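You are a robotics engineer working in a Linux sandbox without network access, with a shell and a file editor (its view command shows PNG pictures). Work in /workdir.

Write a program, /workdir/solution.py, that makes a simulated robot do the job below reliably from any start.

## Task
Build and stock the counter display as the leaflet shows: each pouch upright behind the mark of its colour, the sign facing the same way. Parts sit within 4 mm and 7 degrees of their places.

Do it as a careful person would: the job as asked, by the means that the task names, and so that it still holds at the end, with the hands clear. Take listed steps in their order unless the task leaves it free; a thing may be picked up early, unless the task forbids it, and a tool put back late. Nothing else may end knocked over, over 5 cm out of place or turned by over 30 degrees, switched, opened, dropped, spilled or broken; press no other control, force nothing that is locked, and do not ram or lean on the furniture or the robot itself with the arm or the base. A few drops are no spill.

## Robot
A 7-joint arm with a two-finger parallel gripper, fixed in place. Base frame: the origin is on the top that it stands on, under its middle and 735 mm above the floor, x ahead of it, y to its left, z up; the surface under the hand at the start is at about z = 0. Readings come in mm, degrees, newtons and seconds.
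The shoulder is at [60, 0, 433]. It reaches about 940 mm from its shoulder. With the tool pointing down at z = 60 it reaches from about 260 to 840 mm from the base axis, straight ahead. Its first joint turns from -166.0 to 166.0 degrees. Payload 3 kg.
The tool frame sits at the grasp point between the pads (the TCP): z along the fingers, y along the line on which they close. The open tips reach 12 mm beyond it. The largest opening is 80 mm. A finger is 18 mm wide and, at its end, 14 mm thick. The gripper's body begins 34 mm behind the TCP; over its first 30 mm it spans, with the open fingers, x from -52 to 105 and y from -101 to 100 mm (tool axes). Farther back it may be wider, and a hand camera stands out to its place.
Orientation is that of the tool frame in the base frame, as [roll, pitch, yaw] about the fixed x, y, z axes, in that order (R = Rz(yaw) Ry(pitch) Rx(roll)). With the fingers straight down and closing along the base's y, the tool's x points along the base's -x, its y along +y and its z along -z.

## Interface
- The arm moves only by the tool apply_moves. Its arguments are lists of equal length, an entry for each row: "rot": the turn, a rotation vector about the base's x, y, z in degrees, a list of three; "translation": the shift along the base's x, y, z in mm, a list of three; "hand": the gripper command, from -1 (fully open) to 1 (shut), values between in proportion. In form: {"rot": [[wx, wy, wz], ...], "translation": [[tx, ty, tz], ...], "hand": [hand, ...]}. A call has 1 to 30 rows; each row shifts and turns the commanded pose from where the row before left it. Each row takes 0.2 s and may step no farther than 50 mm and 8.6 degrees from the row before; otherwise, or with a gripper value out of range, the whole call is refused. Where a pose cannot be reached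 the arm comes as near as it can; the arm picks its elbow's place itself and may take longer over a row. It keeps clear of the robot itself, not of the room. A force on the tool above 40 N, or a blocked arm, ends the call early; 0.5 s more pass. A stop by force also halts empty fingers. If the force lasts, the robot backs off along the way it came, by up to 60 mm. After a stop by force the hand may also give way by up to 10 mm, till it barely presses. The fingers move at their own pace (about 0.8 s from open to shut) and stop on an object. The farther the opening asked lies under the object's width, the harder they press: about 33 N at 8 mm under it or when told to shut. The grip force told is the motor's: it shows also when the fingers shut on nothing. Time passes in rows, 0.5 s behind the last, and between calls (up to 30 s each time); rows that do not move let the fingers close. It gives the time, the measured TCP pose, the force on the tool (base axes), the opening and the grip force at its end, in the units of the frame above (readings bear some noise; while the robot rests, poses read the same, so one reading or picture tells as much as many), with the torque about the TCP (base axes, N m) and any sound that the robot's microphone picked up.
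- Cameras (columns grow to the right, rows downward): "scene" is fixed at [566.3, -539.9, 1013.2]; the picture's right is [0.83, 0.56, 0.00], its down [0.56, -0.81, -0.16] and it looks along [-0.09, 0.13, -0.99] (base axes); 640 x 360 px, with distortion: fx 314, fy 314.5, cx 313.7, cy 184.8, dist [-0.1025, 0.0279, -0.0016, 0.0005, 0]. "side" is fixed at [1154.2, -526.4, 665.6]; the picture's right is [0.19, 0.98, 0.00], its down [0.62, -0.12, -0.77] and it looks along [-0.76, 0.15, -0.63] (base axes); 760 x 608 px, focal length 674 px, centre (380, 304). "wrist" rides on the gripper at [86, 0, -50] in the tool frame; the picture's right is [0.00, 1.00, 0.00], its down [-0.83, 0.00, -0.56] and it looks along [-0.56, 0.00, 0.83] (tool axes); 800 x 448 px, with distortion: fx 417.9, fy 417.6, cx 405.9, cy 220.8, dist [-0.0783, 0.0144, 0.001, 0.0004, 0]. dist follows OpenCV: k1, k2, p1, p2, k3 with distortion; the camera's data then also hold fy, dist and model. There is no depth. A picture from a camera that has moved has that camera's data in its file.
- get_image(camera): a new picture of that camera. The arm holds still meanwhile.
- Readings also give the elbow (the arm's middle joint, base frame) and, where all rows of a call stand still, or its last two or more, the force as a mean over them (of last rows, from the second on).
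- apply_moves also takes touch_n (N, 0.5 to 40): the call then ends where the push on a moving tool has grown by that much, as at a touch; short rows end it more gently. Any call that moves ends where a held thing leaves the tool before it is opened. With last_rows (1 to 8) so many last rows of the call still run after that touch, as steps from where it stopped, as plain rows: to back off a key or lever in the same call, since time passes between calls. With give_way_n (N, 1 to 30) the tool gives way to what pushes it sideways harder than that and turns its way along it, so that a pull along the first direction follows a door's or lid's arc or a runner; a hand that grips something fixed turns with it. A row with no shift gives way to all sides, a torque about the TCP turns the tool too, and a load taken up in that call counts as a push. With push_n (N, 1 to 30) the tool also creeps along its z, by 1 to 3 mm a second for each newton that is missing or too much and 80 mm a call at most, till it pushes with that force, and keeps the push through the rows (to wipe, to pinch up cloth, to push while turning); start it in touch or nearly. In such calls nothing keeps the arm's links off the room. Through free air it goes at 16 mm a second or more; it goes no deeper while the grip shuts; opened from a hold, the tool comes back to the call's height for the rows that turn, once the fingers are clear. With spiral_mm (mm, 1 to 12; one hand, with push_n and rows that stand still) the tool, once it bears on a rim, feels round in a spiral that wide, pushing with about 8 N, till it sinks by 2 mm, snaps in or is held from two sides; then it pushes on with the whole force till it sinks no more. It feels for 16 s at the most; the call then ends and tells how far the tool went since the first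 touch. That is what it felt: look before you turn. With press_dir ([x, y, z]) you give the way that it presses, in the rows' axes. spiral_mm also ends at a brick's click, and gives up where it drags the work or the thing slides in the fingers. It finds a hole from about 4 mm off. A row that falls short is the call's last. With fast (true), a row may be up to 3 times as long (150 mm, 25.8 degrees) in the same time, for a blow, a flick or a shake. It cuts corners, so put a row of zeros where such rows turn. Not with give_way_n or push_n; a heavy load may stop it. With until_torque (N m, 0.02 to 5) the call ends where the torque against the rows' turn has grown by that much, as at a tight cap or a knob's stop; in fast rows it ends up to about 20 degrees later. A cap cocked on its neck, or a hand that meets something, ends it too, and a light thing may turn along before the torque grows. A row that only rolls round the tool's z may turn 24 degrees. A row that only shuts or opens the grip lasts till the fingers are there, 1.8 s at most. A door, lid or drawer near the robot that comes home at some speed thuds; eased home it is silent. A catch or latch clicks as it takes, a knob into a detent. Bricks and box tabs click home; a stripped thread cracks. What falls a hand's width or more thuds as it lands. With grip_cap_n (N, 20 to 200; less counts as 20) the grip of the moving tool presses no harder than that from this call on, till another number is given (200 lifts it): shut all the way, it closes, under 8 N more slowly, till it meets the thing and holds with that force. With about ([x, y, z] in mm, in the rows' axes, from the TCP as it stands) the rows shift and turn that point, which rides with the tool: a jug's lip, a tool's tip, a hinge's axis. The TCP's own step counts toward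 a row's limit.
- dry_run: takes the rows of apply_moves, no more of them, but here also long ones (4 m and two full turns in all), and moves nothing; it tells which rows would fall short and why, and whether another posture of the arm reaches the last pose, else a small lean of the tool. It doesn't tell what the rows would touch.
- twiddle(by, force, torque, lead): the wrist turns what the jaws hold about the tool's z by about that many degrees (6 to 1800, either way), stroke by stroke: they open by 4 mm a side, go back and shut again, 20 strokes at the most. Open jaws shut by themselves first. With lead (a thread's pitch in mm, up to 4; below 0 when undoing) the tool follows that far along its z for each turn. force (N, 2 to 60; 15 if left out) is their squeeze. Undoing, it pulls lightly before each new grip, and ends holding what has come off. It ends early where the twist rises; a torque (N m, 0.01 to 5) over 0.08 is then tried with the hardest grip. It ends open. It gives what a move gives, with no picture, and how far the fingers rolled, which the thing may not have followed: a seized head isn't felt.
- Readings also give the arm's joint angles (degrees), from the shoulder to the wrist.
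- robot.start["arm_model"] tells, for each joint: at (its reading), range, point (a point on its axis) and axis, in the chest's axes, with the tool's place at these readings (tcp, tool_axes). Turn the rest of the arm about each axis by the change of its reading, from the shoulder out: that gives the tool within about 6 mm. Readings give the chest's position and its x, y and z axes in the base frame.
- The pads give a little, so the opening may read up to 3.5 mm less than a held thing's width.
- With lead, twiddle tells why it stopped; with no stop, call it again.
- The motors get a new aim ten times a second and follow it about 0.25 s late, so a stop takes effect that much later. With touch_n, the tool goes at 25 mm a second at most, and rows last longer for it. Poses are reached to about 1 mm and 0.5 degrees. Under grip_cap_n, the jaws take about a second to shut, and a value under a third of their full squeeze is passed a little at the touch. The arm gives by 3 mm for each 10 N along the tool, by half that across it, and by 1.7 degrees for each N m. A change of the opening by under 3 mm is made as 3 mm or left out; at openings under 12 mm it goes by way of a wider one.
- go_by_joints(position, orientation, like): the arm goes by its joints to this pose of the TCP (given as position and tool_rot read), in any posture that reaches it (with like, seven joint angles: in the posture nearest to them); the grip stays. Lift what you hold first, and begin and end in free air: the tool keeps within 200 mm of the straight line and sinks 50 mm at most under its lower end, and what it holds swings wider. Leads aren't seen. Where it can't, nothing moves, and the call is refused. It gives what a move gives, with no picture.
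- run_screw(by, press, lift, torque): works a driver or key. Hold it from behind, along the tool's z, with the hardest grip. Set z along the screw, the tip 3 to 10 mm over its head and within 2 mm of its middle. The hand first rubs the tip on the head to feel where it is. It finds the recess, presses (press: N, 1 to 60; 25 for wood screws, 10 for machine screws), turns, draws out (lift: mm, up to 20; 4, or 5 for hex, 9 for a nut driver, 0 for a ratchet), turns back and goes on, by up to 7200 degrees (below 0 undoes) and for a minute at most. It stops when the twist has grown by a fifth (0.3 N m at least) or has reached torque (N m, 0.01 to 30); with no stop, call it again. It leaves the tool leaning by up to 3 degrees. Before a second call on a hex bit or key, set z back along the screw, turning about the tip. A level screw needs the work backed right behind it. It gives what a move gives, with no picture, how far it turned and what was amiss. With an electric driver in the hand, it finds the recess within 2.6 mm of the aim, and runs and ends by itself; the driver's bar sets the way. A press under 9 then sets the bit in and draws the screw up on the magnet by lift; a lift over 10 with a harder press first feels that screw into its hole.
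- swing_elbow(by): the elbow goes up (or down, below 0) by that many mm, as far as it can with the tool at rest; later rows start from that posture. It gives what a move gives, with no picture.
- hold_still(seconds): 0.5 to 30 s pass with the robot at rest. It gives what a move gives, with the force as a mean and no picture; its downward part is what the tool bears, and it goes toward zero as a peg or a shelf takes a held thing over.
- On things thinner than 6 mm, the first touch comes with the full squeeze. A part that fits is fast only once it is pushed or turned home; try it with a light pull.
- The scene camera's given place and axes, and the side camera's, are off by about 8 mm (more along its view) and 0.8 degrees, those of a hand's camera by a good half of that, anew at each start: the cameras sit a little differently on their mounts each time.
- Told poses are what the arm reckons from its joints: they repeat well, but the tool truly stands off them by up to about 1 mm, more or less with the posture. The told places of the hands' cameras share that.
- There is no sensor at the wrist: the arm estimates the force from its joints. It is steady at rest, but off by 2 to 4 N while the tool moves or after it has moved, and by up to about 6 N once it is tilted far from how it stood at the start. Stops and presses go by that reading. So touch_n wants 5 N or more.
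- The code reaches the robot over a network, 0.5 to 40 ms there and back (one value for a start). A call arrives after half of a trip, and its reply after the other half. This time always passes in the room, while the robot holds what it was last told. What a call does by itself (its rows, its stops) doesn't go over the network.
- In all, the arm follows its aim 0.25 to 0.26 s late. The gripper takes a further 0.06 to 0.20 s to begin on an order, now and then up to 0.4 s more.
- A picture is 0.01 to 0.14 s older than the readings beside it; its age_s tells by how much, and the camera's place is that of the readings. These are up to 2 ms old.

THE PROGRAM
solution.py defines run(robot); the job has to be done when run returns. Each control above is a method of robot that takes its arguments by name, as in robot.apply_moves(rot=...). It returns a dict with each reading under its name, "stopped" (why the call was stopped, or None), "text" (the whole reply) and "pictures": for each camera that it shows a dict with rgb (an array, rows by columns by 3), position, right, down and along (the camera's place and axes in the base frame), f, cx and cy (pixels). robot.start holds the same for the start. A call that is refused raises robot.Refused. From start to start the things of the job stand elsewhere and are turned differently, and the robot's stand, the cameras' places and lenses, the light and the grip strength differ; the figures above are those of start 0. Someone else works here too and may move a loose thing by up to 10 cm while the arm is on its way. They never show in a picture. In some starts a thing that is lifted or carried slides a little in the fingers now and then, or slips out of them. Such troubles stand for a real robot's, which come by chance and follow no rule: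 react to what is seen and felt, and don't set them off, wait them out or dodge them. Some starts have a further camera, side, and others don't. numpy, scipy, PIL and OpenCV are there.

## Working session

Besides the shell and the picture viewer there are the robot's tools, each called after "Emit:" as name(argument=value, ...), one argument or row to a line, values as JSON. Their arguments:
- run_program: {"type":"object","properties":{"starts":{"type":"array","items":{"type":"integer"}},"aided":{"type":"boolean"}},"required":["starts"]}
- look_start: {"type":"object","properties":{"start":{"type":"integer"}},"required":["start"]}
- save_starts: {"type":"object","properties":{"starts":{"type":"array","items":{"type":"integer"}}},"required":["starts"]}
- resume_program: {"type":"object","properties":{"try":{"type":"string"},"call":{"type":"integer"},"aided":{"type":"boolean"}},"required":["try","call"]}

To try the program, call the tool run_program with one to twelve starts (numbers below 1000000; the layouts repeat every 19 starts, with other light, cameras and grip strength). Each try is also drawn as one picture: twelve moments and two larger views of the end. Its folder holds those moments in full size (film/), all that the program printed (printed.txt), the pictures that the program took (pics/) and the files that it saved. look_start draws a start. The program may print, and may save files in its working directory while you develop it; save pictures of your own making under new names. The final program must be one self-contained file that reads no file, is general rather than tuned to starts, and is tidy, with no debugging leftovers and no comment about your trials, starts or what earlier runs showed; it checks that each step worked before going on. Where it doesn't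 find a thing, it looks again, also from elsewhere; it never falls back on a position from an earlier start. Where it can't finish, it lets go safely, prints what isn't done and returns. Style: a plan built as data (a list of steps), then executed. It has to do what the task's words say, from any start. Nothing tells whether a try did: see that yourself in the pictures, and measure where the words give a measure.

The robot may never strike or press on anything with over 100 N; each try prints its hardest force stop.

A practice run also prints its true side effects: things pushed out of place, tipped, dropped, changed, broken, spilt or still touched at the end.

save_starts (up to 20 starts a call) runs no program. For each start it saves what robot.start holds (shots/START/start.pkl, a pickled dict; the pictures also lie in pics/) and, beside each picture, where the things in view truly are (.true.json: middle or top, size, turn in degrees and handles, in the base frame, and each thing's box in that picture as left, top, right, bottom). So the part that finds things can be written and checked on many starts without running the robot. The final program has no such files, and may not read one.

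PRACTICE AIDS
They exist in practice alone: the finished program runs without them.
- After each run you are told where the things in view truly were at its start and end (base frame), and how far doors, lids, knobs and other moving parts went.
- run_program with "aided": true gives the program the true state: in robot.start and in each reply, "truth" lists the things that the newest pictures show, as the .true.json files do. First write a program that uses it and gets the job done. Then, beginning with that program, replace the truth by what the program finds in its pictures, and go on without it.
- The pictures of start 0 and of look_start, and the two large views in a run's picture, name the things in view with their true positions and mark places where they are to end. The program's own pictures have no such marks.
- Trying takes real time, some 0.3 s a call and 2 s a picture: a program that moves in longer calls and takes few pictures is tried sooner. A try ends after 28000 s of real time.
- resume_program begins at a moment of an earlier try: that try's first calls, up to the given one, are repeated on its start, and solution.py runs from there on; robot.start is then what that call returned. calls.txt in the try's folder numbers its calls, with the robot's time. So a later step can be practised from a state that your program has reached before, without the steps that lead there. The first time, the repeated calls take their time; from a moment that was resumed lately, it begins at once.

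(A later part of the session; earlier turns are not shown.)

Emit:
run_program(
  starts=[7,8,15,3],
  aided=true,
)

```text
start 7: the program ran to its end; ended at 3720 s after 1636 calls; force stops 0; side effects: none; picture: runs/030_start7/film.png
truly, at the start (base frame, mm): display base middle [432.0, -337.0, 12.0], turned -110.0 degrees; display side middle [69.0, -267.0, 90.0], turned 7.0 degrees; display side middle [158.0, -255.0, 90.0], turned 7.0 degrees; blue step block middle [716.0, -491.0, 37.0], turned 1.0 degrees; pink rail middle [146.0, -472.0, 24.0], turned 7.0 degrees; pink rail middle [141.0, -432.0, 24.0], turned 7.0 degrees; pink rail middle [136.0, -393.0, 24.0], turned 7.0 degrees; yellow sign board middle [131.0, -353.0, 40.0], turned 7.0 degrees; chilli pouch middle [635.0, -430.0, 52.0], turned 1.0 degrees; lime pouch middle [715.0, -428.0, 52.0], turned 1.0 degrees; cheese pouch middle [795.0, -427.0, 52.0], turned 1.0 degrees; cheese pouch middle [633.0, -350.0, 52.0], turned 1.0 degrees; chilli pouch middle [713.0, -348.0, 52.0], turned 1.0 degrees; lime pouch middle [793.0, -347.0, 52.0], turned 1.0 degrees; counter display leaflet middle [444.0, -53.0, 133.0], turned 2.0 degrees; pouch tray middle [714.0, -383.0, 13.0], turned 1.0 degrees
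truly, at the end (base frame, mm): display base middle [433.0, -337.0, 12.0], turned -110.0 degrees; display side middle [401.0, -426.0, 94.0], turned -110.0 degrees; display side middle [465.0, -247.0, 94.0], turned -110.0 degrees; blue step block middle [439.0, -340.0, 47.0], turned -110.0 degrees; pink rail middle [395.0, -323.0, 48.0], turned -110.0 degrees; pink rail middle [455.0, -345.0, 123.0], turned -110.0 degrees; pink rail middle [426.0, -333.0, 88.0], turned 70.0 degrees; yellow sign board middle [131.0, -353.0, 40.0], turned 8.0 degrees; chilli pouch middle [419.0, -395.0, 110.0], turned 69.0 degrees; lime pouch middle [704.0, -392.0, 26.0], turned 90.0 degrees; cheese pouch middle [440.0, -339.0, 110.0], turned 70.0 degrees; cheese pouch middle [409.0, -328.0, 70.0], turned 70.0 degrees; chilli pouch middle [696.0, -349.0, 52.0], turned 1.0 degrees; lime pouch middle [459.0, -283.0, 110.0], turned 70.0 degrees; pouch tray middle [714.0, -384.0, 13.0], turned 1.0 degrees
    held pink rail v69 off [ 0.81  0.24 -4.09] tilt 0 o=5.0
    held pink rail v71 off [ 0.62  1.05 -7.49] tilt 0 o=4.8
Setback: a move was stopped: stopped in row 6: the held thing left the tool; the commanded pose is now the measured one
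Setback: a swing was stopped: the held thing left the tool; the commanded pose is now the measured one
Not done: front left pouch, front right pouch, sign
   base [ 431.2 -338. ] -110.4 marks ('green', 'yellow', 'red')
END calls 1636 pics 385 time 3719.6 cpu 1128

start 8: the program ran to its end; ended at 1093 s after 685 calls; force stops 0; side effects: none; picture: runs/030_start8/film.png
truly, at the start (base frame, mm): display base middle [435.0, -295.0, 12.0], turned 0.0 degrees; display side middle [111.0, -221.0, 90.0], turned -1.0 degrees; display side middle [201.0, -222.0, 90.0], turned -1.0 degrees; blue step block middle [703.0, -400.0, 37.0], turned -2.0 degrees; pink rail middle [158.0, -434.0, 24.0], turned -1.0 degrees; pink rail middle [158.0, -394.0, 24.0], turned -1.0 degrees; pink rail middle [159.0, -354.0, 24.0], turned -1.0 degrees; yellow sign board middle [159.0, -314.0, 40.0], turned -1.0 degrees; chilli pouch middle [625.0, -334.0, 52.0], turned -2.0 degrees; lime pouch middle [705.0, -337.0, 52.0], turned -2.0 degrees; cheese pouch middle [785.0, -339.0, 52.0], turned -2.0 degrees; cheese pouch middle [628.0, -254.0, 52.0], turned -2.0 degrees; chilli pouch middle [708.0, -257.0, 52.0], turned -2.0 degrees; lime pouch middle [800.0, -259.0, 52.0], turned -1.0 degrees; counter display leaflet middle [454.0, 12.0, 133.0], turned 13.0 degrees; pouch tray middle [706.0, -292.0, 13.0], turned -2.0 degrees
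truly, at the end (base frame, mm): display base middle [435.0, -294.0, 12.0], turned 0.0 degrees; display side middle [530.0, -294.0, 94.0], turned 0.0 degrees; display side middle [340.0, -293.0, 94.0], turned 0.0 degrees; blue step block middle [436.0, -286.0, 47.0], turned 0.0 degrees; pink rail middle [436.0, -333.0, 48.0], turned 180.0 degrees; pink rail middle [436.0, -302.0, 88.0], turned 0.0 degrees; pink rail middle [434.0, -270.0, 123.0], turned 0.0 degrees; yellow sign board middle [435.0, -254.0, 176.0], turned 0.0 degrees; chilli pouch middle [493.0, -319.0, 70.0], turned 0.0 degrees; lime pouch middle [377.0, -318.0, 70.0], turned 0.0 degrees; cheese pouch middle [436.0, -318.0, 70.0], turned 0.0 degrees; cheese pouch middle [437.0, -286.0, 110.0], turned 180.0 degrees; chilli pouch middle [495.0, -286.0, 110.0], turned 0.0 degrees; lime pouch middle [376.0, -287.0, 110.0], turned 0.0 degrees; counter display leaflet middle [454.0, 12.0, 133.0], turned 13.0 degrees; pouch tray middle [706.0, -292.0, 13.0], turned -2.0 degrees
    held pink rail v66 off [-1.45  0.83 -5.31] tilt 1 o=4.8
    held cheese pouch v104 off [ 0.1  -0.91 -5.07] tilt 1 o=0.6
The display is done.
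   base [ 435.5 -295. ] -0.0 marks ('green', 'yellow', 'red')
END calls 685 pics 137 time 1092.9 cpu 142

start 15: the program ran to its end; ended at 1156 s after 731 calls; force stops 0; side effects: none; picture: runs/030_start15/film.png
truly, at the start (base frame, mm): display base middle [541.0, -2.0, 12.0], turned -103.0 degrees; display side middle [687.0, -329.0, 90.0], turned 132.0 degrees; display side middle [627.0, -262.0, 90.0], turned 132.0 degrees; blue step block middle [370.0, 259.0, 37.0], turned 132.0 degrees; pink rail middle [812.0, -150.0, 24.0], turned 132.0 degrees; pink rail middle [782.0, -176.0, 24.0], turned 132.0 degrees; pink rail middle [752.0, -203.0, 24.0], turned 132.0 degrees; yellow sign board middle [723.0, -230.0, 40.0], turned 132.0 degrees; chilli pouch middle [377.0, 158.0, 52.0], turned 132.0 degrees; lime pouch middle [323.0, 217.0, 52.0], turned 132.0 degrees; cheese pouch middle [270.0, 277.0, 52.0], turned 132.0 degrees; cheese pouch middle [317.0, 104.0, 52.0], turned 132.0 degrees; chilli pouch middle [264.0, 164.0, 52.0], turned 132.0 degrees; lime pouch middle [210.0, 223.0, 52.0], turned 132.0 degrees; counter display leaflet middle [292.0, -238.0, 133.0], turned 139.0 degrees; display parts tray middle [719.0, -233.0, 13.0], turned 132.0 degrees
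truly, at the end (base frame, mm): display base middle [541.0, -2.0, 12.0], turned -103.0 degrees; display side middle [519.0, -95.0, 94.0], turned -103.0 degrees; display side middle [562.0, 90.0, 94.0], turned -103.0 degrees; blue step block middle [549.0, -5.0, 47.0], turned -103.0 degrees; pink rail middle [501.0, 7.0, 48.0], turned -103.0 degrees; pink rail middle [532.0, -1.0, 88.0], turned 77.0 degrees; pink rail middle [564.0, -7.0, 123.0], turned 77.0 degrees; yellow sign board middle [580.0, -12.0, 176.0], turned -103.0 degrees; chilli pouch middle [505.0, -52.0, 70.0], turned 76.0 degrees; lime pouch middle [531.0, 63.0, 70.0], turned 76.0 degrees; cheese pouch middle [518.0, 5.0, 70.0], turned 76.0 degrees; cheese pouch middle [549.0, -6.0, 110.0], turned -104.0 degrees; chilli pouch middle [536.0, -62.0, 110.0], turned 77.0 degrees; lime pouch middle [563.0, 52.0, 110.0], turned -104.0 degrees; counter display leaflet middle [292.0, -238.0, 133.0], turned 139.0 degrees; pouch tray middle [290.0, 187.0, 13.0], turned 132.0 degrees
Setback: the back right pouch does not sit as it should
The display is done.
   base [541.4  -0.8] -103.5 marks ('green', 'yellow', 'red')
END calls 731 pics 147 time 1156.1 cpu 145

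start 3: the program ran to its end; ended at 1086 s after 688 calls; force stops 0; side effects: none; picture: runs/030_start3/film.png
truly, at the start (base frame, mm): display base middle [540.0, 50.0, 12.0], turned -150.0 degrees; display side middle [670.0, -306.0, 90.0], turned 135.0 degrees; display side middle [606.0, -243.0, 90.0], turned 135.0 degrees; blue step block middle [374.0, 303.0, 37.0], turned 135.0 degrees; pink rail middle [785.0, -120.0, 24.0], turned 135.0 degrees; pink rail middle [757.0, -148.0, 24.0], turned 135.0 degrees; pink rail middle [728.0, -177.0, 24.0], turned 135.0 degrees; yellow sign board middle [700.0, -205.0, 40.0], turned 135.0 degrees; chilli pouch middle [386.0, 202.0, 52.0], turned 135.0 degrees; lime pouch middle [329.0, 259.0, 52.0], turned 135.0 degrees; cheese pouch middle [273.0, 315.0, 52.0], turned 135.0 degrees; cheese pouch middle [329.0, 146.0, 52.0], turned 135.0 degrees; chilli pouch middle [272.0, 202.0, 52.0], turned 135.0 degrees; lime pouch middle [216.0, 259.0, 52.0], turned 135.0 degrees; pouch tray middle [297.0, 227.0, 13.0], turned 135.0 degrees
truly, at the end (base frame, mm): display base middle [540.0, 50.0, 12.0], turned -150.0 degrees; display side middle [622.0, 97.0, 94.0], turned -150.0 degrees; display side middle [458.0, 2.0, 94.0], turned -150.0 degrees; blue step block middle [544.0, 42.0, 47.0], turned -150.0 degrees; pink rail middle [519.0, 84.0, 48.0], turned -150.0 degrees; pink rail middle [537.0, 57.0, 88.0], turned 30.0 degrees; pink rail middle [552.0, 29.0, 123.0], turned 30.0 degrees; yellow sign board middle [560.0, 14.0, 176.0], turned -150.0 degrees; chilli pouch middle [478.0, 41.0, 70.0], turned 30.0 degrees; lime pouch middle [577.0, 100.0, 70.0], turned -150.0 degrees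; cheese pouch middle [529.0, 70.0, 70.0], turned 30.0 degrees; cheese pouch middle [545.0, 42.0, 110.0], turned 30.0 degrees; chilli pouch middle [493.0, 12.0, 110.0], turned -150.0 degrees; lime pouch middle [597.0, 73.0, 110.0], turned 30.0 degrees; pouch tray middle [297.0, 227.0, 13.0], turned 135.0 degrees
The display is done.
   base [540.3  49.4] -149.8 marks ('green', 'yellow', 'red')
END calls 688 pics 139 time 1086.0 cpu 135
```

```bash
cd /workdir; grep -n -E "EVENT|Setback|Trouble|raise" runs/030_start7/log.txt | cut -c1-200 | head -80; wc -l runs/030_start7/log.txt; cat dev/log.sh
```

```text
194:EVENT     held pink rail v69 off [ 0.81  0.24 -4.09] tilt 0 o=5.0
201:EVENT     held pink rail v71 off [ 0.62  1.05 -7.49] tilt 0 o=4.8
249:EVENT     held lime pouch v87 off [-1.76  0.1  -4.78] tilt 0 o=1.1
254:EVENT     held lime pouch v88 off [-1.54  0.59 -4.88] tilt 0 o=1.1
261:EVENT     held lime pouch v89 off [-1.48  0.27 -5.28] tilt 1 o=1.1
288:Setback: a move was stopped: stopped in row 6: the held thing left the tool; the commanded pose is now the measured one
290:EVENT     moved v96 call 477 chilli pouch [696.0, -349.0, 52.0] yaw 1.0 tilt 0 from [713.0, -348.0, 52.0] yaw 1.0
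385:Setback: a swing was stopped: the held thing left the tool; the commanded pose is now the measured one
387:EVENT     moved v130 call 636 lime pouch [743.0, -403.0, 31.0] yaw 89.0 tilt 90 from [715.0, -428.0, 52.0] yaw 1.0
428:EVENT     moved v145 call 693 lime pouch [744.0, -399.0, 29.0] yaw 90.0 tilt 90 from [743.0, -403.0, 31.0] yaw 89.0
458:EVENT     moved v157 call 741 lime pouch [735.0, -397.0, 28.0] yaw 89.0 tilt 90 from [744.0, -399.0, 29.0] yaw 90.0
488:EVENT     moved v169 call 789 lime pouch [719.0, -400.0, 29.0] yaw 92.0 tilt 90 from [735.0, -397.0, 28.0] yaw 89.0
518:EVENT     moved v181 call 837 lime pouch [722.0, -396.0, 27.0] yaw 93.0 tilt 90 from [719.0, -400.0, 29.0] yaw 92.0
548:EVENT     moved v193 call 884 lime pouch [719.0, -397.0, 28.0] yaw 94.0 tilt 90 from [719.0, -400.0, 29.0] yaw 92.0
665:EVENT     moved v241 call 1075 lime pouch [712.0, -397.0, 28.0] yaw 93.0 tilt 90 from [719.0, -397.0, 28.0] yaw 94.0
751:EVENT     moved v277 call 1215 lime pouch [702.0, -398.0, 28.0] yaw 92.0 tilt 90 from [712.0, -397.0, 28.0] yaw 93.0
781:EVENT     moved v289 call 1263 lime pouch [701.0, -395.0, 27.0] yaw 92.0 tilt 90 from [702.0, -398.0, 28.0] yaw 92.0
811:EVENT     moved v301 call 1311 lime pouch [702.0, -392.0, 26.0] yaw 89.0 tilt 90 from [701.0, -395.0, 27.0] yaw 92.0
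1013 runs/030_start7/log.txt
#!/bin/bash
# log.sh RUN_startN from to  -- the log without the survey's noise
grep -n -v -E "spot_display|lead |leaflet|spot_standing|  missing|\['base'\]" /workdir/runs/$1/log.txt | awk -F: -v a=$2 -v b=$3 '$1>=a && $1<=b' | cut -c1-${4:-200}
```

View /workdir/runs/030_start7/film.png

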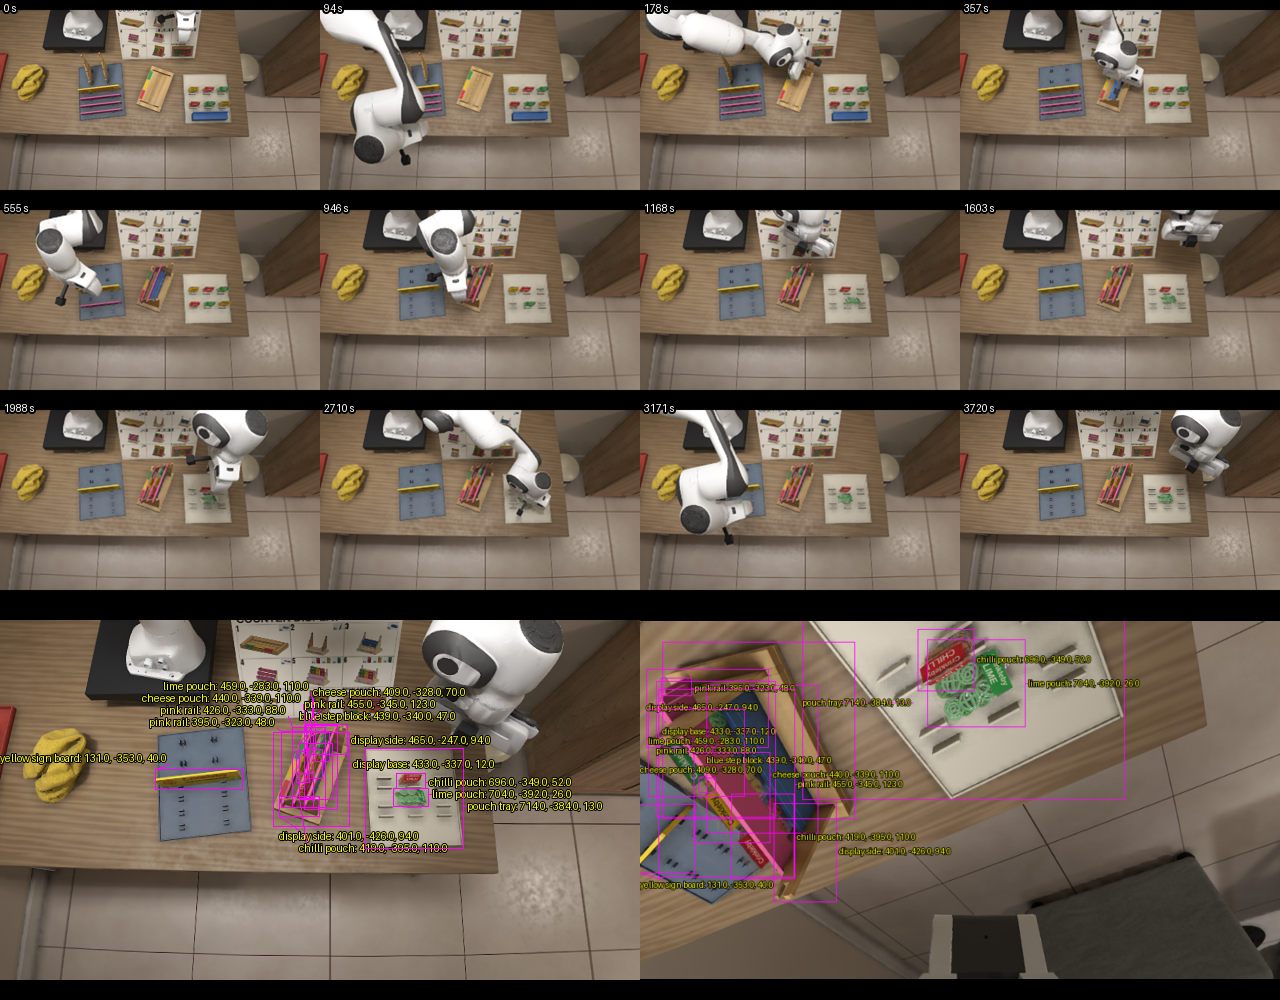

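```bash
cd /workdir; dev/log.sh 030_start7 275 470 190
```

```text
277:    fit judge ['pouch'] v[90, 91] d=[ 0.39 -1.4   0.09 -0.05 -0.06 -0.38] s=0.78 n=53 ends=0.53
278:[450] t=755.1 select back right pouch
279:[450] t=755.1 select back right pouch
280:    grasp [ 0.  0. 93.] z [-0.  0. -1.] x [ 1. -0. -0.] lean 0 cost 2.5 at [ 711.82 -350.46    5.46] seat [59.1  8.3 64. ] width 1.1 cpu 0.5
281:[450] t=755.1 take back right pouch
282:    fit fit ['pouch'] v[92, 93] d=[-0.31 -0.48  0.83  0.   -0.01  0.55] s=0.65 n=72 ends=0.48
283:    fit fit ['pouch'] v[94] d=[ 0.14 -0.4  -0.21 -0.1   0.02 -0.43] s=0.68 n=60 ends=0.55
284:    held chilli pouch v95 off [-1.01 -0.77 -0.2 ] tilt 0 o=1.1
285:    fit measure_grip ['pouch'] v[95] d=[ 0.61 -0.01  0.32 -0.12 -0.03  0.02] s=0.56 n=34 ends=0.80
286:[471] t=784.9 seat back right pouch
287:  [472] apply_moves t=787.0 p=[712.0, -349.8, 252.8] F=[-0.5, -0.4, -1.0] o=0.0 j=[-28, 45, 0, 77, 0, 57, -29] stop=stopped in row 6: the held thing left the tool; the commande []
288:Setback: a move was stopped: stopped in row 6: the held thing left the tool; the commanded pose is now the measured one
289:[473] t=788.0 survey
290:EVENT     moved v96 call 477 chilli pouch [696.0, -349.0, 52.0] yaw 1.0 tilt 0 from [713.0, -348.0, 52.0] yaw 1.0
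299:    fit measure_grip ['pouch'] v[99, 100, 101] d=[ 0.01 -0.11  0.97  0.11  0.   -0.04] s=0.65 n=108 ends=0.70
300:    fit measure_grip ['pouch'] v[99, 100, 101] d=[-0.04 -0.17  0.02  0.    0.    0.01] s=0.55 n=10 ends=0.63
301:    fit measure_grip ['pouch'] v[99, 100, 101] d=[-0.02  0.1   0.75 -0.14 -0.02  0.1 ] s=0.75 n=98 ends=0.73
302:    fit measure_grip ['pouch'] v[99, 100, 101] d=[-1.77 -1.02 -0.07  0.02 -0.04  0.08] s=0.10 n=39 ends=0.25
303:    fit measure_grip ['pouch'] v[99, 100, 101] d=[ 0.01 -0.11  0.47  0.11  0.01  0.07] s=0.69 n=108 ends=0.64
304:    fit measure_grip ['pouch'] v[99, 100, 101] d=[ 0.5  -0.44  0.03  0.01  0.01 -0.05] s=0.70 n=10 ends=0.84
305:    fit measure_grip ['pouch'] v[99, 100, 101] d=[ 0.02 -0.01  0.21  0.01  0.02  0.07] s=0.79 n=94 ends=0.60
306:    fit measure_grip ['pouch'] v[99, 100, 101] d=[ 0.52 -0.96 -0.1   0.02  0.01  0.01] s=0.18 n=39 ends=0.58
310:    fit measure_grip ['sign'] v[102, 103, 104] d=[ 0.09  0.06 -0.34 -0.11  0.14  0.  ] s=0.96 n=680 ends=0.91
311:    fit measure_grip ['sign'] v[102, 103, 104] d=[ 0.1  -0.07  0.33 -0.1  -0.15 -0.  ] s=0.85 n=676 ends=0.59
317:[505] t=852.2 review
322:    fit judge ['rail'] v[105, 106, 107] d=[-0.69  0.77 -0.29 -0.07 -0.   -0.02] s=0.98 n=462 ends=0.88
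323:    fit judge ['rail'] v[105, 106, 107] d=[ 0.87 -0.1  -0.46  0.08  0.18  0.02] s=0.99 n=343 ends=0.92
324:    fit judge ['rail'] v[105, 106, 107] d=[ 0.24 -0.05 -0.11 -0.15 -0.02 -0.05] s=0.98 n=494 ends=0.88
325:    fit judge ['pouch'] v[105, 106, 107] d=[ 0.5   0.68 -0.73  0.08  0.04 -0.36] s=0.58 n=95 ends=0.77
326:    fit judge ['pouch'] v[105, 106, 107] d=[-0.19 -0.23  0.2  -0.13 -0.06  0.14] s=0.63 n=99 ends=0.44
327:[514] t=876.3 select back right pouch
328:[514] t=876.3 select back right pouch
329:    grasp [ 0.  0. 93.] z [ 0.  0. -1.] x [-1.  0. -0.] lean 0 cost 2.4 at [ 632.38 -431.91    6.97] seat [59.1  8.3 64. ] width 1.1 cpu 0.8
330:[514] t=876.3 take back right pouch
331:    fit fit ['pouch'] v[108, 109] d=[ 1.07  0.36  0.41  0.    0.04 -0.31] s=0.72 n=72 ends=0.72
332:    fit fit ['pouch'] v[110] d=[-0.14  0.19 -0.13  0.06 -0.07 -0.29] s=0.83 n=72 ends=0.86
333:    held chilli pouch v111 off [1.44 1.46 0.4 ] tilt 0 o=1.4
334:    fit measure_grip ['pouch'] v[111] d=[ 0.29  0.37 -0.01 -0.05 -0.02 -0.16] s=0.61 n=33 ends=0.60
335:[535] t=909.5 seat back right pouch
336:    held chilli pouch v112 off [ 1.92 -0.69  0.31] tilt 0 o=1.4
337:    fit measure_grip ['pouch'] v[112] d=[ 0.32  1.32 -0.02  0.21 -0.02  0.31] s=0.52 n=33 ends=0.60
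339:    held chilli pouch v113 off [ 1.92 -1.21  0.19] tilt 0 o=1.4
340:    fit measure_grip ['pouch'] v[113] d=[ 0.22  1.44 -0.07  0.08 -0.02  0.38] s=0.61 n=33 ends=0.60
342:    held chilli pouch v114 off [ 2.14 -1.57  0.5 ] tilt 0 o=1.4
343:    fit measure_grip ['pouch'] v[114] d=[-0.13  1.49 -0.16  0.19 -0.04  0.05] s=0.64 n=33 ends=0.70
345:[550] t=932.9 release
346:[552] t=935.7 inspect
350:    fit judge ['pouch'] v[115, 116] d=[-0.11  0.31  0.94  0.12  0.03 -0.44] s=0.98 n=53 ends=0.95
351:[562] t=947.7 select front middle pouch
352:[562] t=947.7 select front middle pouch
353:    grasp [ 0.  0. 93.] z [-0.  0. -1.] x [ 1. -0. -0.] lean 0 cost 3.8 at [ 631.31 -352.52    6.75] seat [  0.  -24.3  37. ] width 1.1 cpu 2.8
354:[562] t=947.7 take front middle pouch
355:    fit fit ['pouch'] v[117, 118] d=[-0.63 -0.91  0.3   0.05 -0.06  0.26] s=0.68 n=72 ends=0.56
356:    fit fit ['pouch'] v[119] d=[ 0.14 -0.28 -0.06  0.19  0.14 -0.33] s=0.60 n=60 ends=0.73
357:    held cheese pouch v120 off [-2.   -0.37 -0.2 ] tilt 0 o=1.1
358:    fit measure_grip ['pouch'] v[120] d=[ 0.92 -0.36  0.07  0.26  0.03  0.44] s=0.61 n=33 ends=0.40
359:[583] t=980.1 seat front middle pouch
360:    held cheese pouch v121 off [-2.22 -0.27  0.4 ] tilt 0 o=1.1
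361:    fit measure_grip ['pouch'] v[121] d=[0.48 1.52 0.31 0.02 0.   0.17] s=0.73 n=33 ends=0.60
363:    held cheese pouch v122 off [-2.09  0.99 -0.5 ] tilt 0 o=1.1
364:    fit measure_grip ['pouch'] v[122] d=[ 0.43  1.32  0.66  0.02 -0.03  0.26] s=0.76 n=33 ends=0.70
366:    held cheese pouch v123 off [-2.42  0.56  0.31] tilt 0 o=1.1
367:    fit measure_grip ['pouch'] v[123] d=[0.51 1.36 0.62 0.06 0.   0.26] s=0.70 n=33 ends=0.60
369:[597] t=1003.3 release
370:[599] t=1006.3 inspect
374:    fit judge ['pouch'] v[124, 125] d=[-0.91 -0.23  0.77  0.01  0.04 -0.3 ] s=0.71 n=53 ends=0.82
375:[609] t=1019.9 select front left pouch
376:[609] t=1019.9 select front left pouch
377:    grasp [ 0.   0.  96.5] z [ 0.  0. -1.] x [-1.  0. -0.] lean 0 cost 4.5 at [ 712.3  -430.98    6.47] seat [-59.1 -24.3  36. ] width 1.1 cpu 1.7
378:[609] t=1019.9 take front left pouch
379:    fit fit ['pouch'] v[126, 127] d=[0.42 0.94 0.73 0.01 0.01 0.05] s=0.79 n=72 ends=0.52
380:    fit fit ['pouch'] v[128] d=[ 0.09  0.29  0.2  -0.16  0.11 -0.31] s=0.72 n=60 ends=0.73
381:    held lime pouch v129 off [ 1.81  0.67 -0.6 ] tilt 0 o=1.1
382:    fit measure_grip ['pouch'] v[129] d=[0.68 0.04 0.18 0.11 0.05 0.22] s=0.74 n=38 ends=0.60
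383:[630] t=1051.5 seat front left pouch
384:  [632] go_by_joints t=1055.8 p=[666.6, -410.6, 328.0] F=[-0.1, 0.7, 0.7] o=0.0 j=[-34, 39, 0, 77, 0, 64, -7] stop=the held thing left the tool; the commanded pose is now the  []
385:Setback: a swing was stopped: the held thing left the tool; the commanded pose is now the measured one
386:[633] t=1056.8 survey
387:EVENT     moved v130 call 636 lime pouch [743.0, -403.0, 31.0] yaw 89.0 tilt 90 from [715.0, -428.0, 52.0] yaw 1.0
396:    fit measure_grip ['pouch'] v[133, 134, 135] d=[ 0.02 -0.03  0.78  0.05  0.02 -0.06] s=0.80 n=104 ends=0.76
397:    fit measure_grip ['pouch'] v[133, 134, 135] d=[ 1.65 -1.12  0.07  0.02  0.03 -0.07] s=0.16 n=22 ends=0.43
401:    fit measure_grip ['sign'] v[136, 137, 138] d=[ 0.09  0.05 -0.18 -0.09  0.16  0.  ] s=0.96 n=680 ends=0.92
402:    fit measure_grip ['sign'] v[136, 137, 138] d=[ 0.09 -0.06  0.18 -0.09 -0.17  0.  ] s=0.86 n=676 ends=0.58
407:[675] t=1136.7 spot_fallen
413:[675] t=1136.7 review
418:    fit judge ['rail'] v[142, 143, 144] d=[ 0.02 -0.01  0.14 -0.04  0.05  0.01] s=0.97 n=360 ends=0.87
419:    fit judge ['rail'] v[142, 143, 144] d=[-0.01  0.01  0.05 -0.05 -0.1   0.01] s=0.98 n=292 ends=0.91
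420:    fit judge ['rail'] v[142, 143, 144] d=[ 0.01  0.01 -0.1  -0.07  0.02 -0.  ] s=0.98 n=474 ends=0.84
421:    fit judge ['pouch'] v[142, 143, 144] d=[-0.07 -0.01 -0.14 -0.02  0.02 -0.11] s=0.61 n=90 ends=0.81
422:    fit judge ['pouch'] v[142, 143, 144] d=[ 0.04 -0.03  0.02 -0.13 -0.02  0.01] s=0.62 n=98 ends=0.41
423:    fit judge ['pouch'] v[142, 143, 144] d=[ 0.61 -0.08 -0.01  0.13  0.01 -0.24] s=0.74 n=87 ends=0.75
424:    fit judge ['pouch'] v[142, 143, 144] d=[-0.96  0.62 -0.86 -0.12 -0.02 -0.02] s=0.79 n=82 ends=0.73
425:[684] t=1168.9 select front left pouch
426:[684] t=1168.9 draw_clear
427:[689] t=1191.3 survey
428:EVENT     moved v145 call 693 lime pouch [744.0, -399.0, 29.0] yaw 90.0 tilt 90 from [743.0, -403.0, 31.0] yaw 89.0
437:    fit measure_grip ['pouch'] v[148, 149, 150] d=[ 0.01 -0.06  0.75  0.07  0.01 -0.05] s=0.80 n=104 ends=0.81
438:    fit measure_grip ['pouch'] v[148, 149, 150] d=[-0.08 -0.13  0.01  0.   -0.    0.  ] s=0.02 n=22 ends=0.00
442:    fit measure_grip ['sign'] v[151, 152, 153] d=[-0.09 -0.05 -0.04  0.1  -0.15  0.  ] s=0.96 n=675 ends=0.90
443:    fit measure_grip ['sign'] v[151, 152, 153] d=[-0.09  0.05  0.04  0.1   0.15  0.01] s=0.85 n=679 ends=0.57
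448:[730] t=1272.7 spot_fallen
454:[730] t=1272.7 select front left pouch
455:[730] t=1272.7 draw_clear
456:  [734] apply_moves t=1308.0 p=[731.9, -412.0, 63.2] F=[-1.4, 0.1, 0.1] o=0.0 j=[-32, 70, 1, 66, -6, 29, -167] stop=stopped in row 16: the force on the tool changed by as much  []
457:[737] t=1316.5 survey
458:EVENT     moved v157 call 741 lime pouch [735.0, -397.0, 28.0] yaw 89.0 tilt 90 from [744.0, -399.0, 29.0] yaw 90.0
467:    fit measure_grip ['pouch'] v[160, 161, 162] d=[ 0.02  0.02  0.47  0.03 -0.01 -0.04] s=0.71 n=109 ends=0.69
468:    fit measure_grip ['pouch'] v[160, 161, 162] d=[ 0.58 -2.18  0.11  0.04  0.   -0.1 ] s=0.20 n=42 ends=0.53
```

```bash
cd /workdir; cat src/40_planner.py
```

```text
# ---------------------------------------------------------------- grasps and paths

PALM = palm_shape()
STAND = Shape([box((-235, 165), (-145, 235), (62, 112)), box((-80, 140), (-90, 90), (100, 520))], spacing=10)


def cloud_of(things):
    """Points all over the things and the robot's own stand."""
    return np.vstack([STAND.skin] + [apply(thing.pose, thing.shape.skin) for thing in things])


def clearance(shape, place, cloud, enough):
    """The least distance of a shape from the cloud and the counter, up to enough."""
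    low, high = shape.corners.min(0) - enough, shape.corners.max(0) + enough
    corners = apply(place, box(*zip(low, high)))
    cloud = cloud[((cloud > corners.min(0)) & (cloud < corners.max(0))).all(1)]
    local = apply(inv(place), cloud)
    local = local[((local > low) & (local < high)).all(1)]
    return min(enough, apply(place, shape.corners)[:, 2].min(), shape.distance(local).min(initial=enough))


def cramp(room):
    """The cost of having little clearance."""
    return max(0, 4.5 - room) / 2 + 4 * max(0, 2 - room)


class Hand:
    """The room taken by the hand, with its fingers at some opening, and by the thing that it holds."""

    def __init__(self, opening, load=None, grip=None):
        self.solids = [(PALM, np.eye(4)), (finger_shape(round(opening)), np.eye(4))]
        if load is not None:
            self.solids.append((load.shape, inv(grip)))

    def room(self, tool, cloud, enough=12.0):
        return min(clearance(shape, tool @ place, cloud, enough) for shape, place in self.solids)

    def corners(self, tool):
        return np.concatenate([apply(tool @ place, shape.corners) for shape, place in self.solids], -2)

    def lowest(self, tool):
        return self.corners(tool)[..., 2].min(-1)

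    def keeps_to(self, tool, target):
        """Whether the hand stays over its work: low down only close to it."""
        corners = self.corners(tool)
        aside = np.linalg.norm(corners[:, :2] - target[:2], axis=1)
        return (aside < np.where(corners[:, 2] > CRUISE - 15, 330, 150 + 0.3 * corners[:, 2])).all()


@dataclass
class Grasp:
    grip: np.ndarray            # the tool in the part's frame, once it is held
    width: float                # the opening then
    ajar: float                 # the opening with which the fingers go round the part
    depth: float                # how far the fingertips go past it
    way: np.ndarray             # the direction from which the hand comes, in the part's frame
    lean: float = 0.0           # how the pads lean against the part as they shut
    cost: float = 0.0
    spare: float = 0.0          # by how much the fingers may stop short
    seat: np.ndarray = None     # the part in the base's frame as it is let go; None if it is to be set down first

    def pick(self, place, back=0.0):
        return place @ shift(*back * self.way) @ self.grip @ spin(x=self.lean)


@lru_cache(maxsize=None)
def grasps_of(kind):
    """The ways to hold a part by its upper edge, with the pads well on it and the palm clear of it; the best first."""
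    pad = np.array([(x, 0, z) for x in np.linspace(-8, 8, 5) for z in np.linspace(-7, 11.5, 12)])
    skin, grasps = kind.shape.skin, []
    for (rank, hold), flip, pitch in product(enumerate(kind.holds), (0, 180), PITCHES):
        column = apply(shift(*hold) @ spin(z=kind.heading), box((-5, 5), (0,), np.arange(30, 170, 0.5)))
        top = column[kind.shape.distance(column) < 0.01, 2].max()
        turn = hand_turn(kind.heading + flip, pitch)
        tip = apply(turn, box((-9, 9), (0,), (12,)))[:, 2].min()
        for lift in np.arange(0, kind.depth - 3.5, 3.5):
            grip = shift(*hold, top - kind.depth + lift - tip) @ turn
            covered = (kind.shape.distance(apply(grip, pad)) < 0.01).mean()
            if covered > 0.2 and PALM.distance(apply(inv(grip), skin)).min() > 4:
                cost = (pitch / 17) ** 2 + 0.08 * rank + 4 * (1 - covered) + 0.06 * lift + 8 * (covered < 0.33)
                cost += 0.1 * abs(hold[0]) * (kind is POUCH)
                grasps += [Grasp(grip, kind.thickness, kind.ajar, kind.depth, np.array([0, 0, 1.0]), lean,
                                 cost + abs(lean) * (0.6 if kind is POUCH else 1.2)) for lean in LEANS]
    return sorted(grasps, key=lambda grasp: grasp.cost)


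def laid(kind, place):
    """A part turned about its middle till its steepest axis is plumb."""
    axis = place[:3, np.abs(place[2, :3]).argmax()]
    turn = np.degrees(np.cross(axis, (0, 0, np.sign(axis[2]))))
    middle = shift(*apply(place, kind.shape.middle))
    return middle @ spin(*turn) @ inv(middle) @ place


def grounded(kind, place):
    return shift(z=-apply(place, kind.shape.hull)[:, 2].min()) @ place


def rests(kind, grips):
    """For each stance, the part's pose over the origin and, for each grip, the cost of setting it down so."""
    for cost, x, y in kind.stances:
        corners = apply(spin(x, y), kind.shape.hull)
        rest = shift(*-apply(spin(x, y), kind.shape.middle)[:2], -corners[:, 2].min()) @ spin(x, y)
        rest = shift(z=12 * (cost == FLAT)) @ rest
        tools = rest @ grips
        pitch, low = 180 - tilt_of(tools), apply(tools, PALM.hull)[..., 2].min(1)
        yield rest, np.where((pitch < 95) & (low > 7) & (Hand(60).lowest(tools) > 4),
                             cost + (pitch / 55) ** 2 + np.maximum(0, 25 - low) / 8, np.inf)


def pinches_of(thing):
    """The ways to take a fallen part with the fingertips so that it can be set down better; the best first."""
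    kind = thing.kind
    span, angle, flip, lean, aside, deep = box(range(len(kind.spans)), range(0, 360, 8), (0, 180), (0, 10, -10, 20, -20),
                                               (0, 5, -5), (0.5, 1.5, 3, 5, 8, 12)).T
    *centre, axis, width = np.array(kind.spans)[span.astype(int)].T
    frames = nudge(np.c_[np.transpose(centre), np.array([(0, 0, 90), (0, 0, 0), (90, 0, 0)])[axis.astype(int)]])
    skew = width * np.abs(np.sin(np.radians(lean)))
    grips = frames @ nudges(4, angle) @ nudges(5, flip) @ nudges(3, lean) @ nudges(0, aside) @ nudges(2, deep + skew / 2 - 12)
    pitch = 180 - tilt_of(thing.pose @ grips)
    chosen = np.flatnonzero((pitch < 50) & (deep + skew < 20) & ((width > 10) | (deep > 7) & (lean == 0)))
    chosen = chosen[Hand(0).lowest(thing.pose @ grips[chosen]) > 0.7]
    costs = (pitch / 28) ** 2 + (lean / 9) ** 2 + 0.08 * np.abs(aside) + 3 / (0.5 + deep)
    costs += (np.linalg.norm(np.transpose(centre) - kind.shape.middle, axis=1) / 90) ** 2
    costs = costs[chosen] + np.min([cost for _, cost in rests(kind, grips[chosen])], 0)
    for cost, i in sorted(zip(costs, chosen)):
        ajar, near = min(80, width[i] + 16), apply(inv(grips[i]), kind.shape.skin)
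        if np.isfinite(cost) and PALM.distance(near).min() > 4 and finger_shape(round(width[i] + 7)).distance(near).min() > 0:
            yield Grasp(grips[i], width[i], ajar, 16 + deep[i], -grips[i][:3, 2], cost=cost, spare=deep[i] + 1)


class Planner:
    def __init__(self, kinematics):
        self.kinematics = kinematics

    def strains(self, tools, withdrawn, cloud):
        """The arm's strain in going to and fro between poses; inf where the wrist comes too close to something."""
        joints, strain = self.kinematics.solve(tools)
        fit = np.flatnonzero(np.isfinite(strain))
        if len(fit):
            wrists = self.kinematics.forward(joints[fit])[1][:, 5]
            room = np.minimum(cKDTree(cloud).query(wrists)[0], wrists[:, 2])
            farther = self.kinematics.solve(np.asarray(withdrawn)[fit], joints[fit])[1]
            strain[fit] = np.where(room > 90, np.maximum(strain[fit], farther), np.inf)
        return strain

    @staticmethod
    def seatings(grasp, step, base, cloud, least):
        """The ways to set a part that is held so into its seat with the hand clear of the display."""
        hand = Hand(step.kind.ajar - 3.5)
        for turn in (0, 180) if step.kind.reversible else (0,):
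            seat = shift(*step.seat) @ spin(z=turn)
            room = hand.room(base @ shift(z=step.drops[-1]) @ seat @ grasp.grip, cloud)
            if room > least:
                drop = next(drop for drop in step.drops if drop == step.drops[-1]
                            or hand.room(base @ shift(z=drop) @ seat @ grasp.grip, cloud) > 2)
                swing = 0.1 + 0.03 * abs(apply(grasp.grip, (0, 0, 7))[0])
                yield replace(grasp, seat=shift(z=drop) @ seat, cost=grasp.cost + swing * drop + cramp(room))

    def seatable(self, grasps, step, base, cloud, least=1.5):
        """Those of the grasps with which the arm can seat the part, with that in their costs."""
        grasps = [seating for grasp in grasps for seating in self.seatings(grasp, step, base, cloud, least)]
        seated = np.array([base @ grasp.seat @ grasp.grip for grasp in grasps])
        strains = self.strains(seated, shift(z=step.entry + 25) @ seated, cloud) if grasps else ()
        return [replace(grasp, cost=grasp.cost + strain) for grasp, strain in zip(grasps, strains) if np.isfinite(strain)]

    def cheapest(self, grasps, place, cloud, failed, finish=list):
        """The best grasp that the arm reaches with the hand clear, unlike those that failed, or None."""
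        grasps, best = iter(grasps), None
        for _ in range(40):
            batch = list(islice(grasps, 150))
            if not batch or best and batch[0].cost > best.cost - 1:
                break
            picks = [grasp.pick(place) for grasp in batch]
            costs = self.strains(picks, [grasp.pick(place, grasp.depth + 18) for grasp in batch], cloud)
            costs += [grasp.cost + sum(6 * (np.linalg.norm(gap(grip, grasp.grip)) < 16) for grip in failed) for grasp in batch]
            for i in np.argsort(costs):
                if costs[i] >= (best.cost - 0.5 if best else np.inf):
                    break
                grasp, hand = batch[i], Hand(batch[i].ajar)
                room = min(hand.room(picks[i], cloud), hand.room(grasp.pick(place, grasp.depth + 18), cloud))
                options = finish([replace(grasp, cost=costs[i] + cramp(room + 3 * (grasp.spare > 0)))]) if room > 0.5 else []
                best = min(options + [best] * bool(best), key=lambda option: option.cost, default=None)
        return best

    def choose(self, thing, step, base, others, failed=()):
        """The best grasp that serves to take a part and to seat it or, failing that, to stand it up; or None."""
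        cloud, grasps = cloud_of(others), grasps_of(thing.kind)
        if thing.astray:
            grasps = (replace(grasp, ajar=grasp.ajar + 7) for grasp in grasps
                      if tilt_of(grasp.pick(thing.pose)) > 85 and Hand(20).lowest(grasp.pick(thing.pose)) > 1)
        best = self.cheapest(grasps, thing.pose, cloud, failed, lambda batch: self.seatable(batch, step, base, cloud))
        return best or self.cheapest(pinches_of(thing), thing.pose, cloud, failed) if thing.astray else best

    def parkings(self, part, grip, opening, base, ground, cloud):
        """Poses on bare counter where the held part can be let go, with their costs, the cheapest first.

        There should be room for it to topple, too.  ground holds points on the counter and how far each is from
        anything but bare counter.
        """
        points, free = ground
        cloud = np.vstack([cloud] + [points[free == 0] + (0, 0, z) for z in (6, 26)])
        spots = np.flatnonzero((free > 35) & ((points - points[0] + 1) % 30 < 2).all(1))
        crowding = np.maximum(0, 150 - cKDTree(cloud[cloud[:, 2] > 30]).query(points[spots] + (0, 0, 40))[0]) / 40
        crowding += np.maximum(0, 90 - free[spots]) / 20 + np.maximum(0, np.linalg.norm(points[spots], axis=1) - 640) / 40
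        crowding += np.linalg.norm(points[spots] - base[:3, 3], axis=1) / 250
        spots, crowding = spots[np.argsort(crowding)[:150]], np.sort(crowding)[:150]
        stances = [(rest, cost[0]) for rest, cost in rests(part.kind, grip[None]) if np.isfinite(cost[0])]
        options = [(shift(*points[spot]) @ spin(z=yaw) @ rest, cost + extra) for rest, cost in stances
                   for spot, extra in zip(spots, crowding) for yaw in range(0, 360, 30)]
        if not options:
            return
        places, costs = map(np.array, zip(*options))
        costs += self.strains(places @ grip, places @ grip @ shift(z=-50), cloud)
        hand, cells = Hand(opening), cKDTree(points)
        fall = places[:, :3, part.shape.half.argmin()] * apply(places, part.shape.hull)[..., 2].max(1, keepdims=True)
        for share in (-0.9, -0.6, -0.3, 0.3, 0.6, 0.9):
            costs += free[cells.query((places[:, :3, 3] + share * fall) * (1, 1, 0))[1]] == 0
        for cost, i in sorted(zip(costs, range(len(costs)))):
            foot = apply(places[i], part.shape.skin) * (1, 1, 0)
            if np.isfinite(cost) and free[cells.query(foot)[1]].min() > 20 and all(
                    hand.room(places[i] @ grip @ shift(z=-back), cloud) > 6 for back in (0, 50)):
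                yield places[i], cost

    def park(self, part, grip, opening, step, base, others, ground):
        """The pose in which to set the held part down so that it is easily taken anew, or None."""
        tried, best = [], (np.inf, None)
        for place, cost in self.parkings(part, grip, opening, base, ground, cloud_of(others)):
            if len(tried) > (7 if best[1] is not None else 24) or cost > best[0] - 3:
                break
            if all(np.linalg.norm(np.multiply(gap(place, other), (1, 3))) > 120 for other in tried):
                tried.append(place)
                sequel = self.choose(replace(part, pose=place, astray=True), step, base, others)
                cost += 100 if sequel is None else sequel.cost + FLAT * (sequel.seat is None)
                best = min(best, (cost, place), key=lambda option: option[0])
        return best[1]

    def strokes(self, thing, way, cloud):
        """Two tool poses between which the shut fingers can press on a part and move it some way, or None."""
        skin, hand, options = apply(thing.pose, thing.shape.skin), Hand(0), []
        for share in (0.3, 0, 0.6):
            spot = thing.middle + share * unit(way) * ((skin - thing.middle) @ unit(way)).max()
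            under = skin[np.linalg.norm((skin - spot)[:, :2], axis=1) < 9]
            options += [(abs(pitch) / 15 + 2 * abs(share - 0.3), shift(*spot[:2], under[:, 2].max()) @ hand_turn(heading, pitch) @ shift(z=-12))
                        for heading in range(0, 360, 20) for pitch in (0, 15, -15, 30, -30) if len(under) > 6]
        starts = np.array([start for _, start in options])
        costs = self.strains(starts, shift(*way) @ starts, cloud) + [cost for cost, _ in options]
        for i in np.argsort(costs)[:np.isfinite(costs).sum()]:
            path = [shift(*share * way) @ starts[i] for share in (0, 0.33, 0.67, 1)] + [shift(z=40) @ starts[i]]
            if all(hand.room(tool, cloud) > 2 for tool in path):
                return starts[i], shift(*way) @ starts[i]
        return None

    @staticmethod
    def slides(thing, others, ground):
        """The shifts over the counter that run a part against nothing, a tray's rim included."""
        points, free = ground
        cells, counter = cKDTree(points), ConvexHull(points[free > 0, :2]).equations
        skin = apply(thing.pose, thing.shape.skin)
        foot = skin[skin[:, 2] < 8] * (1, 1, 0)

        def hindrance(way):
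            moved = replace(thing, pose=shift(*way) @ thing.pose)
            return np.array([max(moved.depths_in(other).max() for other in others),
                             (free[cells.query(foot + way)[1]] == 0).sum(),
                             (counter @ (*moved.middle[:2], 1)).max()])

        limits = np.maximum(hindrance(np.zeros(3)) + (1.5, 0.04 * len(foot), 0), (-2, 0, -35))
        along = thing.pose[:3, thing.shape.half.argmax()]
        for angle in np.arange(0, 360, 15) + math.degrees(math.atan2(along[1], along[0])):
            for length in range(10, 241, 10):
                way = apply(spin(z=angle), (length, 0, 0))
                if (hindrance(way) > limits).any():
                    break
                if length % 30 == 0:
                    yield way

    def drag(self, thing, step, base, others, ground):
        """A stroke that draws a part to where it can be taken or, failing that, to more room; or None."""
        cloud = cloud_of(others)
        tall = cKDTree(cloud[cloud[:, 2] > 30])
        flat = grounded(thing.kind, laid(thing.kind, thing.pose))
        holds = apply(flat, np.array(thing.kind.spans)[:, :3]) + (0, 0, 50)

        def worth(way):
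            return tall.query(holds + way)[0].clip(max=130).mean() - 0.08 * np.linalg.norm(way)

        tried, fallback = [], None
        for way in sorted(self.slides(thing, others, ground), key=worth, reverse=True):
            if len(tried) < 12 and all(math.dist(way, other) > 45 for other in tried):
                tried.append(way)
                stroke = self.strokes(thing, way, cloud)
                if stroke and self.choose(replace(thing, pose=shift(*way) @ flat), step, base, others):
                    return stroke
                fallback = fallback or stroke
        return fallback

    def climb(self, tool, joints, hand, cloud, height):
        """Poses and postures from a pose upward till all that the hand bears is over a height."""
        path = [(tool, joints)]
        changes = list(product((0, 25, -25), (0, 7, -7)))
        while hand.lowest(tool) < height - 1 and len(path) < 14:
            rise = min(45, height - hand.lowest(tool) + 3)
            outward = spin(z=self.kinematics.bearing(tool[:3, 3]))
            options = [shift(*tool[:3, 3]) @ outward @ shift(x=out, z=rise) @ spin(y=lean) @ outward.T
                       @ pose(tool[:3, :3], 0) for out, lean in changes]
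            postures, strain = self.kinematics.solve(options, [joints] * len(options))
            costs = np.minimum(strain, 1e3) + [abs(out) / 40 + abs(lean) / 9 for out, lean in changes]
            best = next(i for i in np.argsort(costs)
                        if i == 0 or min(hand.room(between(tool, options[i], share), cloud) for share in (0.5, 1)) > 8)
            tool, joints = options[best], postures[best]
            path.append((tool, joints))
        return path

    def arch(self, start, goal, hand, cloud, least):
        """The way up from one pose and posture and down to another, so high that a swing between them is clear."""
        for height in np.arange(least, CRUISE + 100, 32):
            up, down = (self.climb(*end, hand, cloud, height) for end in (start, goal))
            tools = self.kinematics.forward(np.linspace(up[-1][1], down[-1][1], 16))[0]
            if all(hand.room(tool, cloud, 25) >= 25 for tool in tools):
                break
        return up, down[::-1]

    def straight(self, start, goal, joints, hand, cloud):
        """Whether a short straight move keeps the arm at ease and the hand clear."""
        length, angle = gap(start, goal)
        if length > 260 or angle > 50:
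            return False
        path = [between(start, goal, share) for share in np.linspace(0, 1, 3 + int(length / 20 + angle / 8))]
        strain = self.kinematics.solve(path, [joints] * len(path))[1]
        rooms = [hand.room(tool, cloud, 20) for tool in path]
        return np.isfinite(strain[1:]).all() and min(rooms) > min(rooms[0], rooms[-1]) - 1

    def vantages(self, target, distance, headings, camera, hand, cloud, count, over):
        """Tool poses over a height that show a point from far apart; the first headings are preferred.

        camera is the pose, in the tool's frame, whose z runs through where the point is to be in the picture.
        """
        tools, costs = [], []
        for (rank, heading), pitch, stretch in product(enumerate(headings), (-8, -20, 4, 16, -32, 28), (1, 1.2, 1.45)):
            turn = hand_turn(heading, pitch)
            tools.append(shift(*target - apply(turn @ camera, (0, 0, distance * stretch))) @ turn)
            costs.append(0.1 * rank + ((pitch + 8) / 20) ** 2 + 6 * (stretch - 1))
        tools = np.array(tools)
        costs = costs + self.kinematics.solve(tools)[1]
        sights = (tools @ camera)[:, :3, 2]
        chosen = []
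        while len(chosen) < count and np.isfinite(costs.min()):
            best = costs.argmin()
            costs[best] = np.inf
            tool = tools[best]
            if hand.lowest(tool) > over and hand.keeps_to(tool, target) and hand.room(tool, cloud, 30) >= 30:
                chosen.append(tool)
                costs += 6 * np.exp(-(np.linalg.norm(sights - sights[best], axis=1) / 0.45) ** 2)
        return chosen
```

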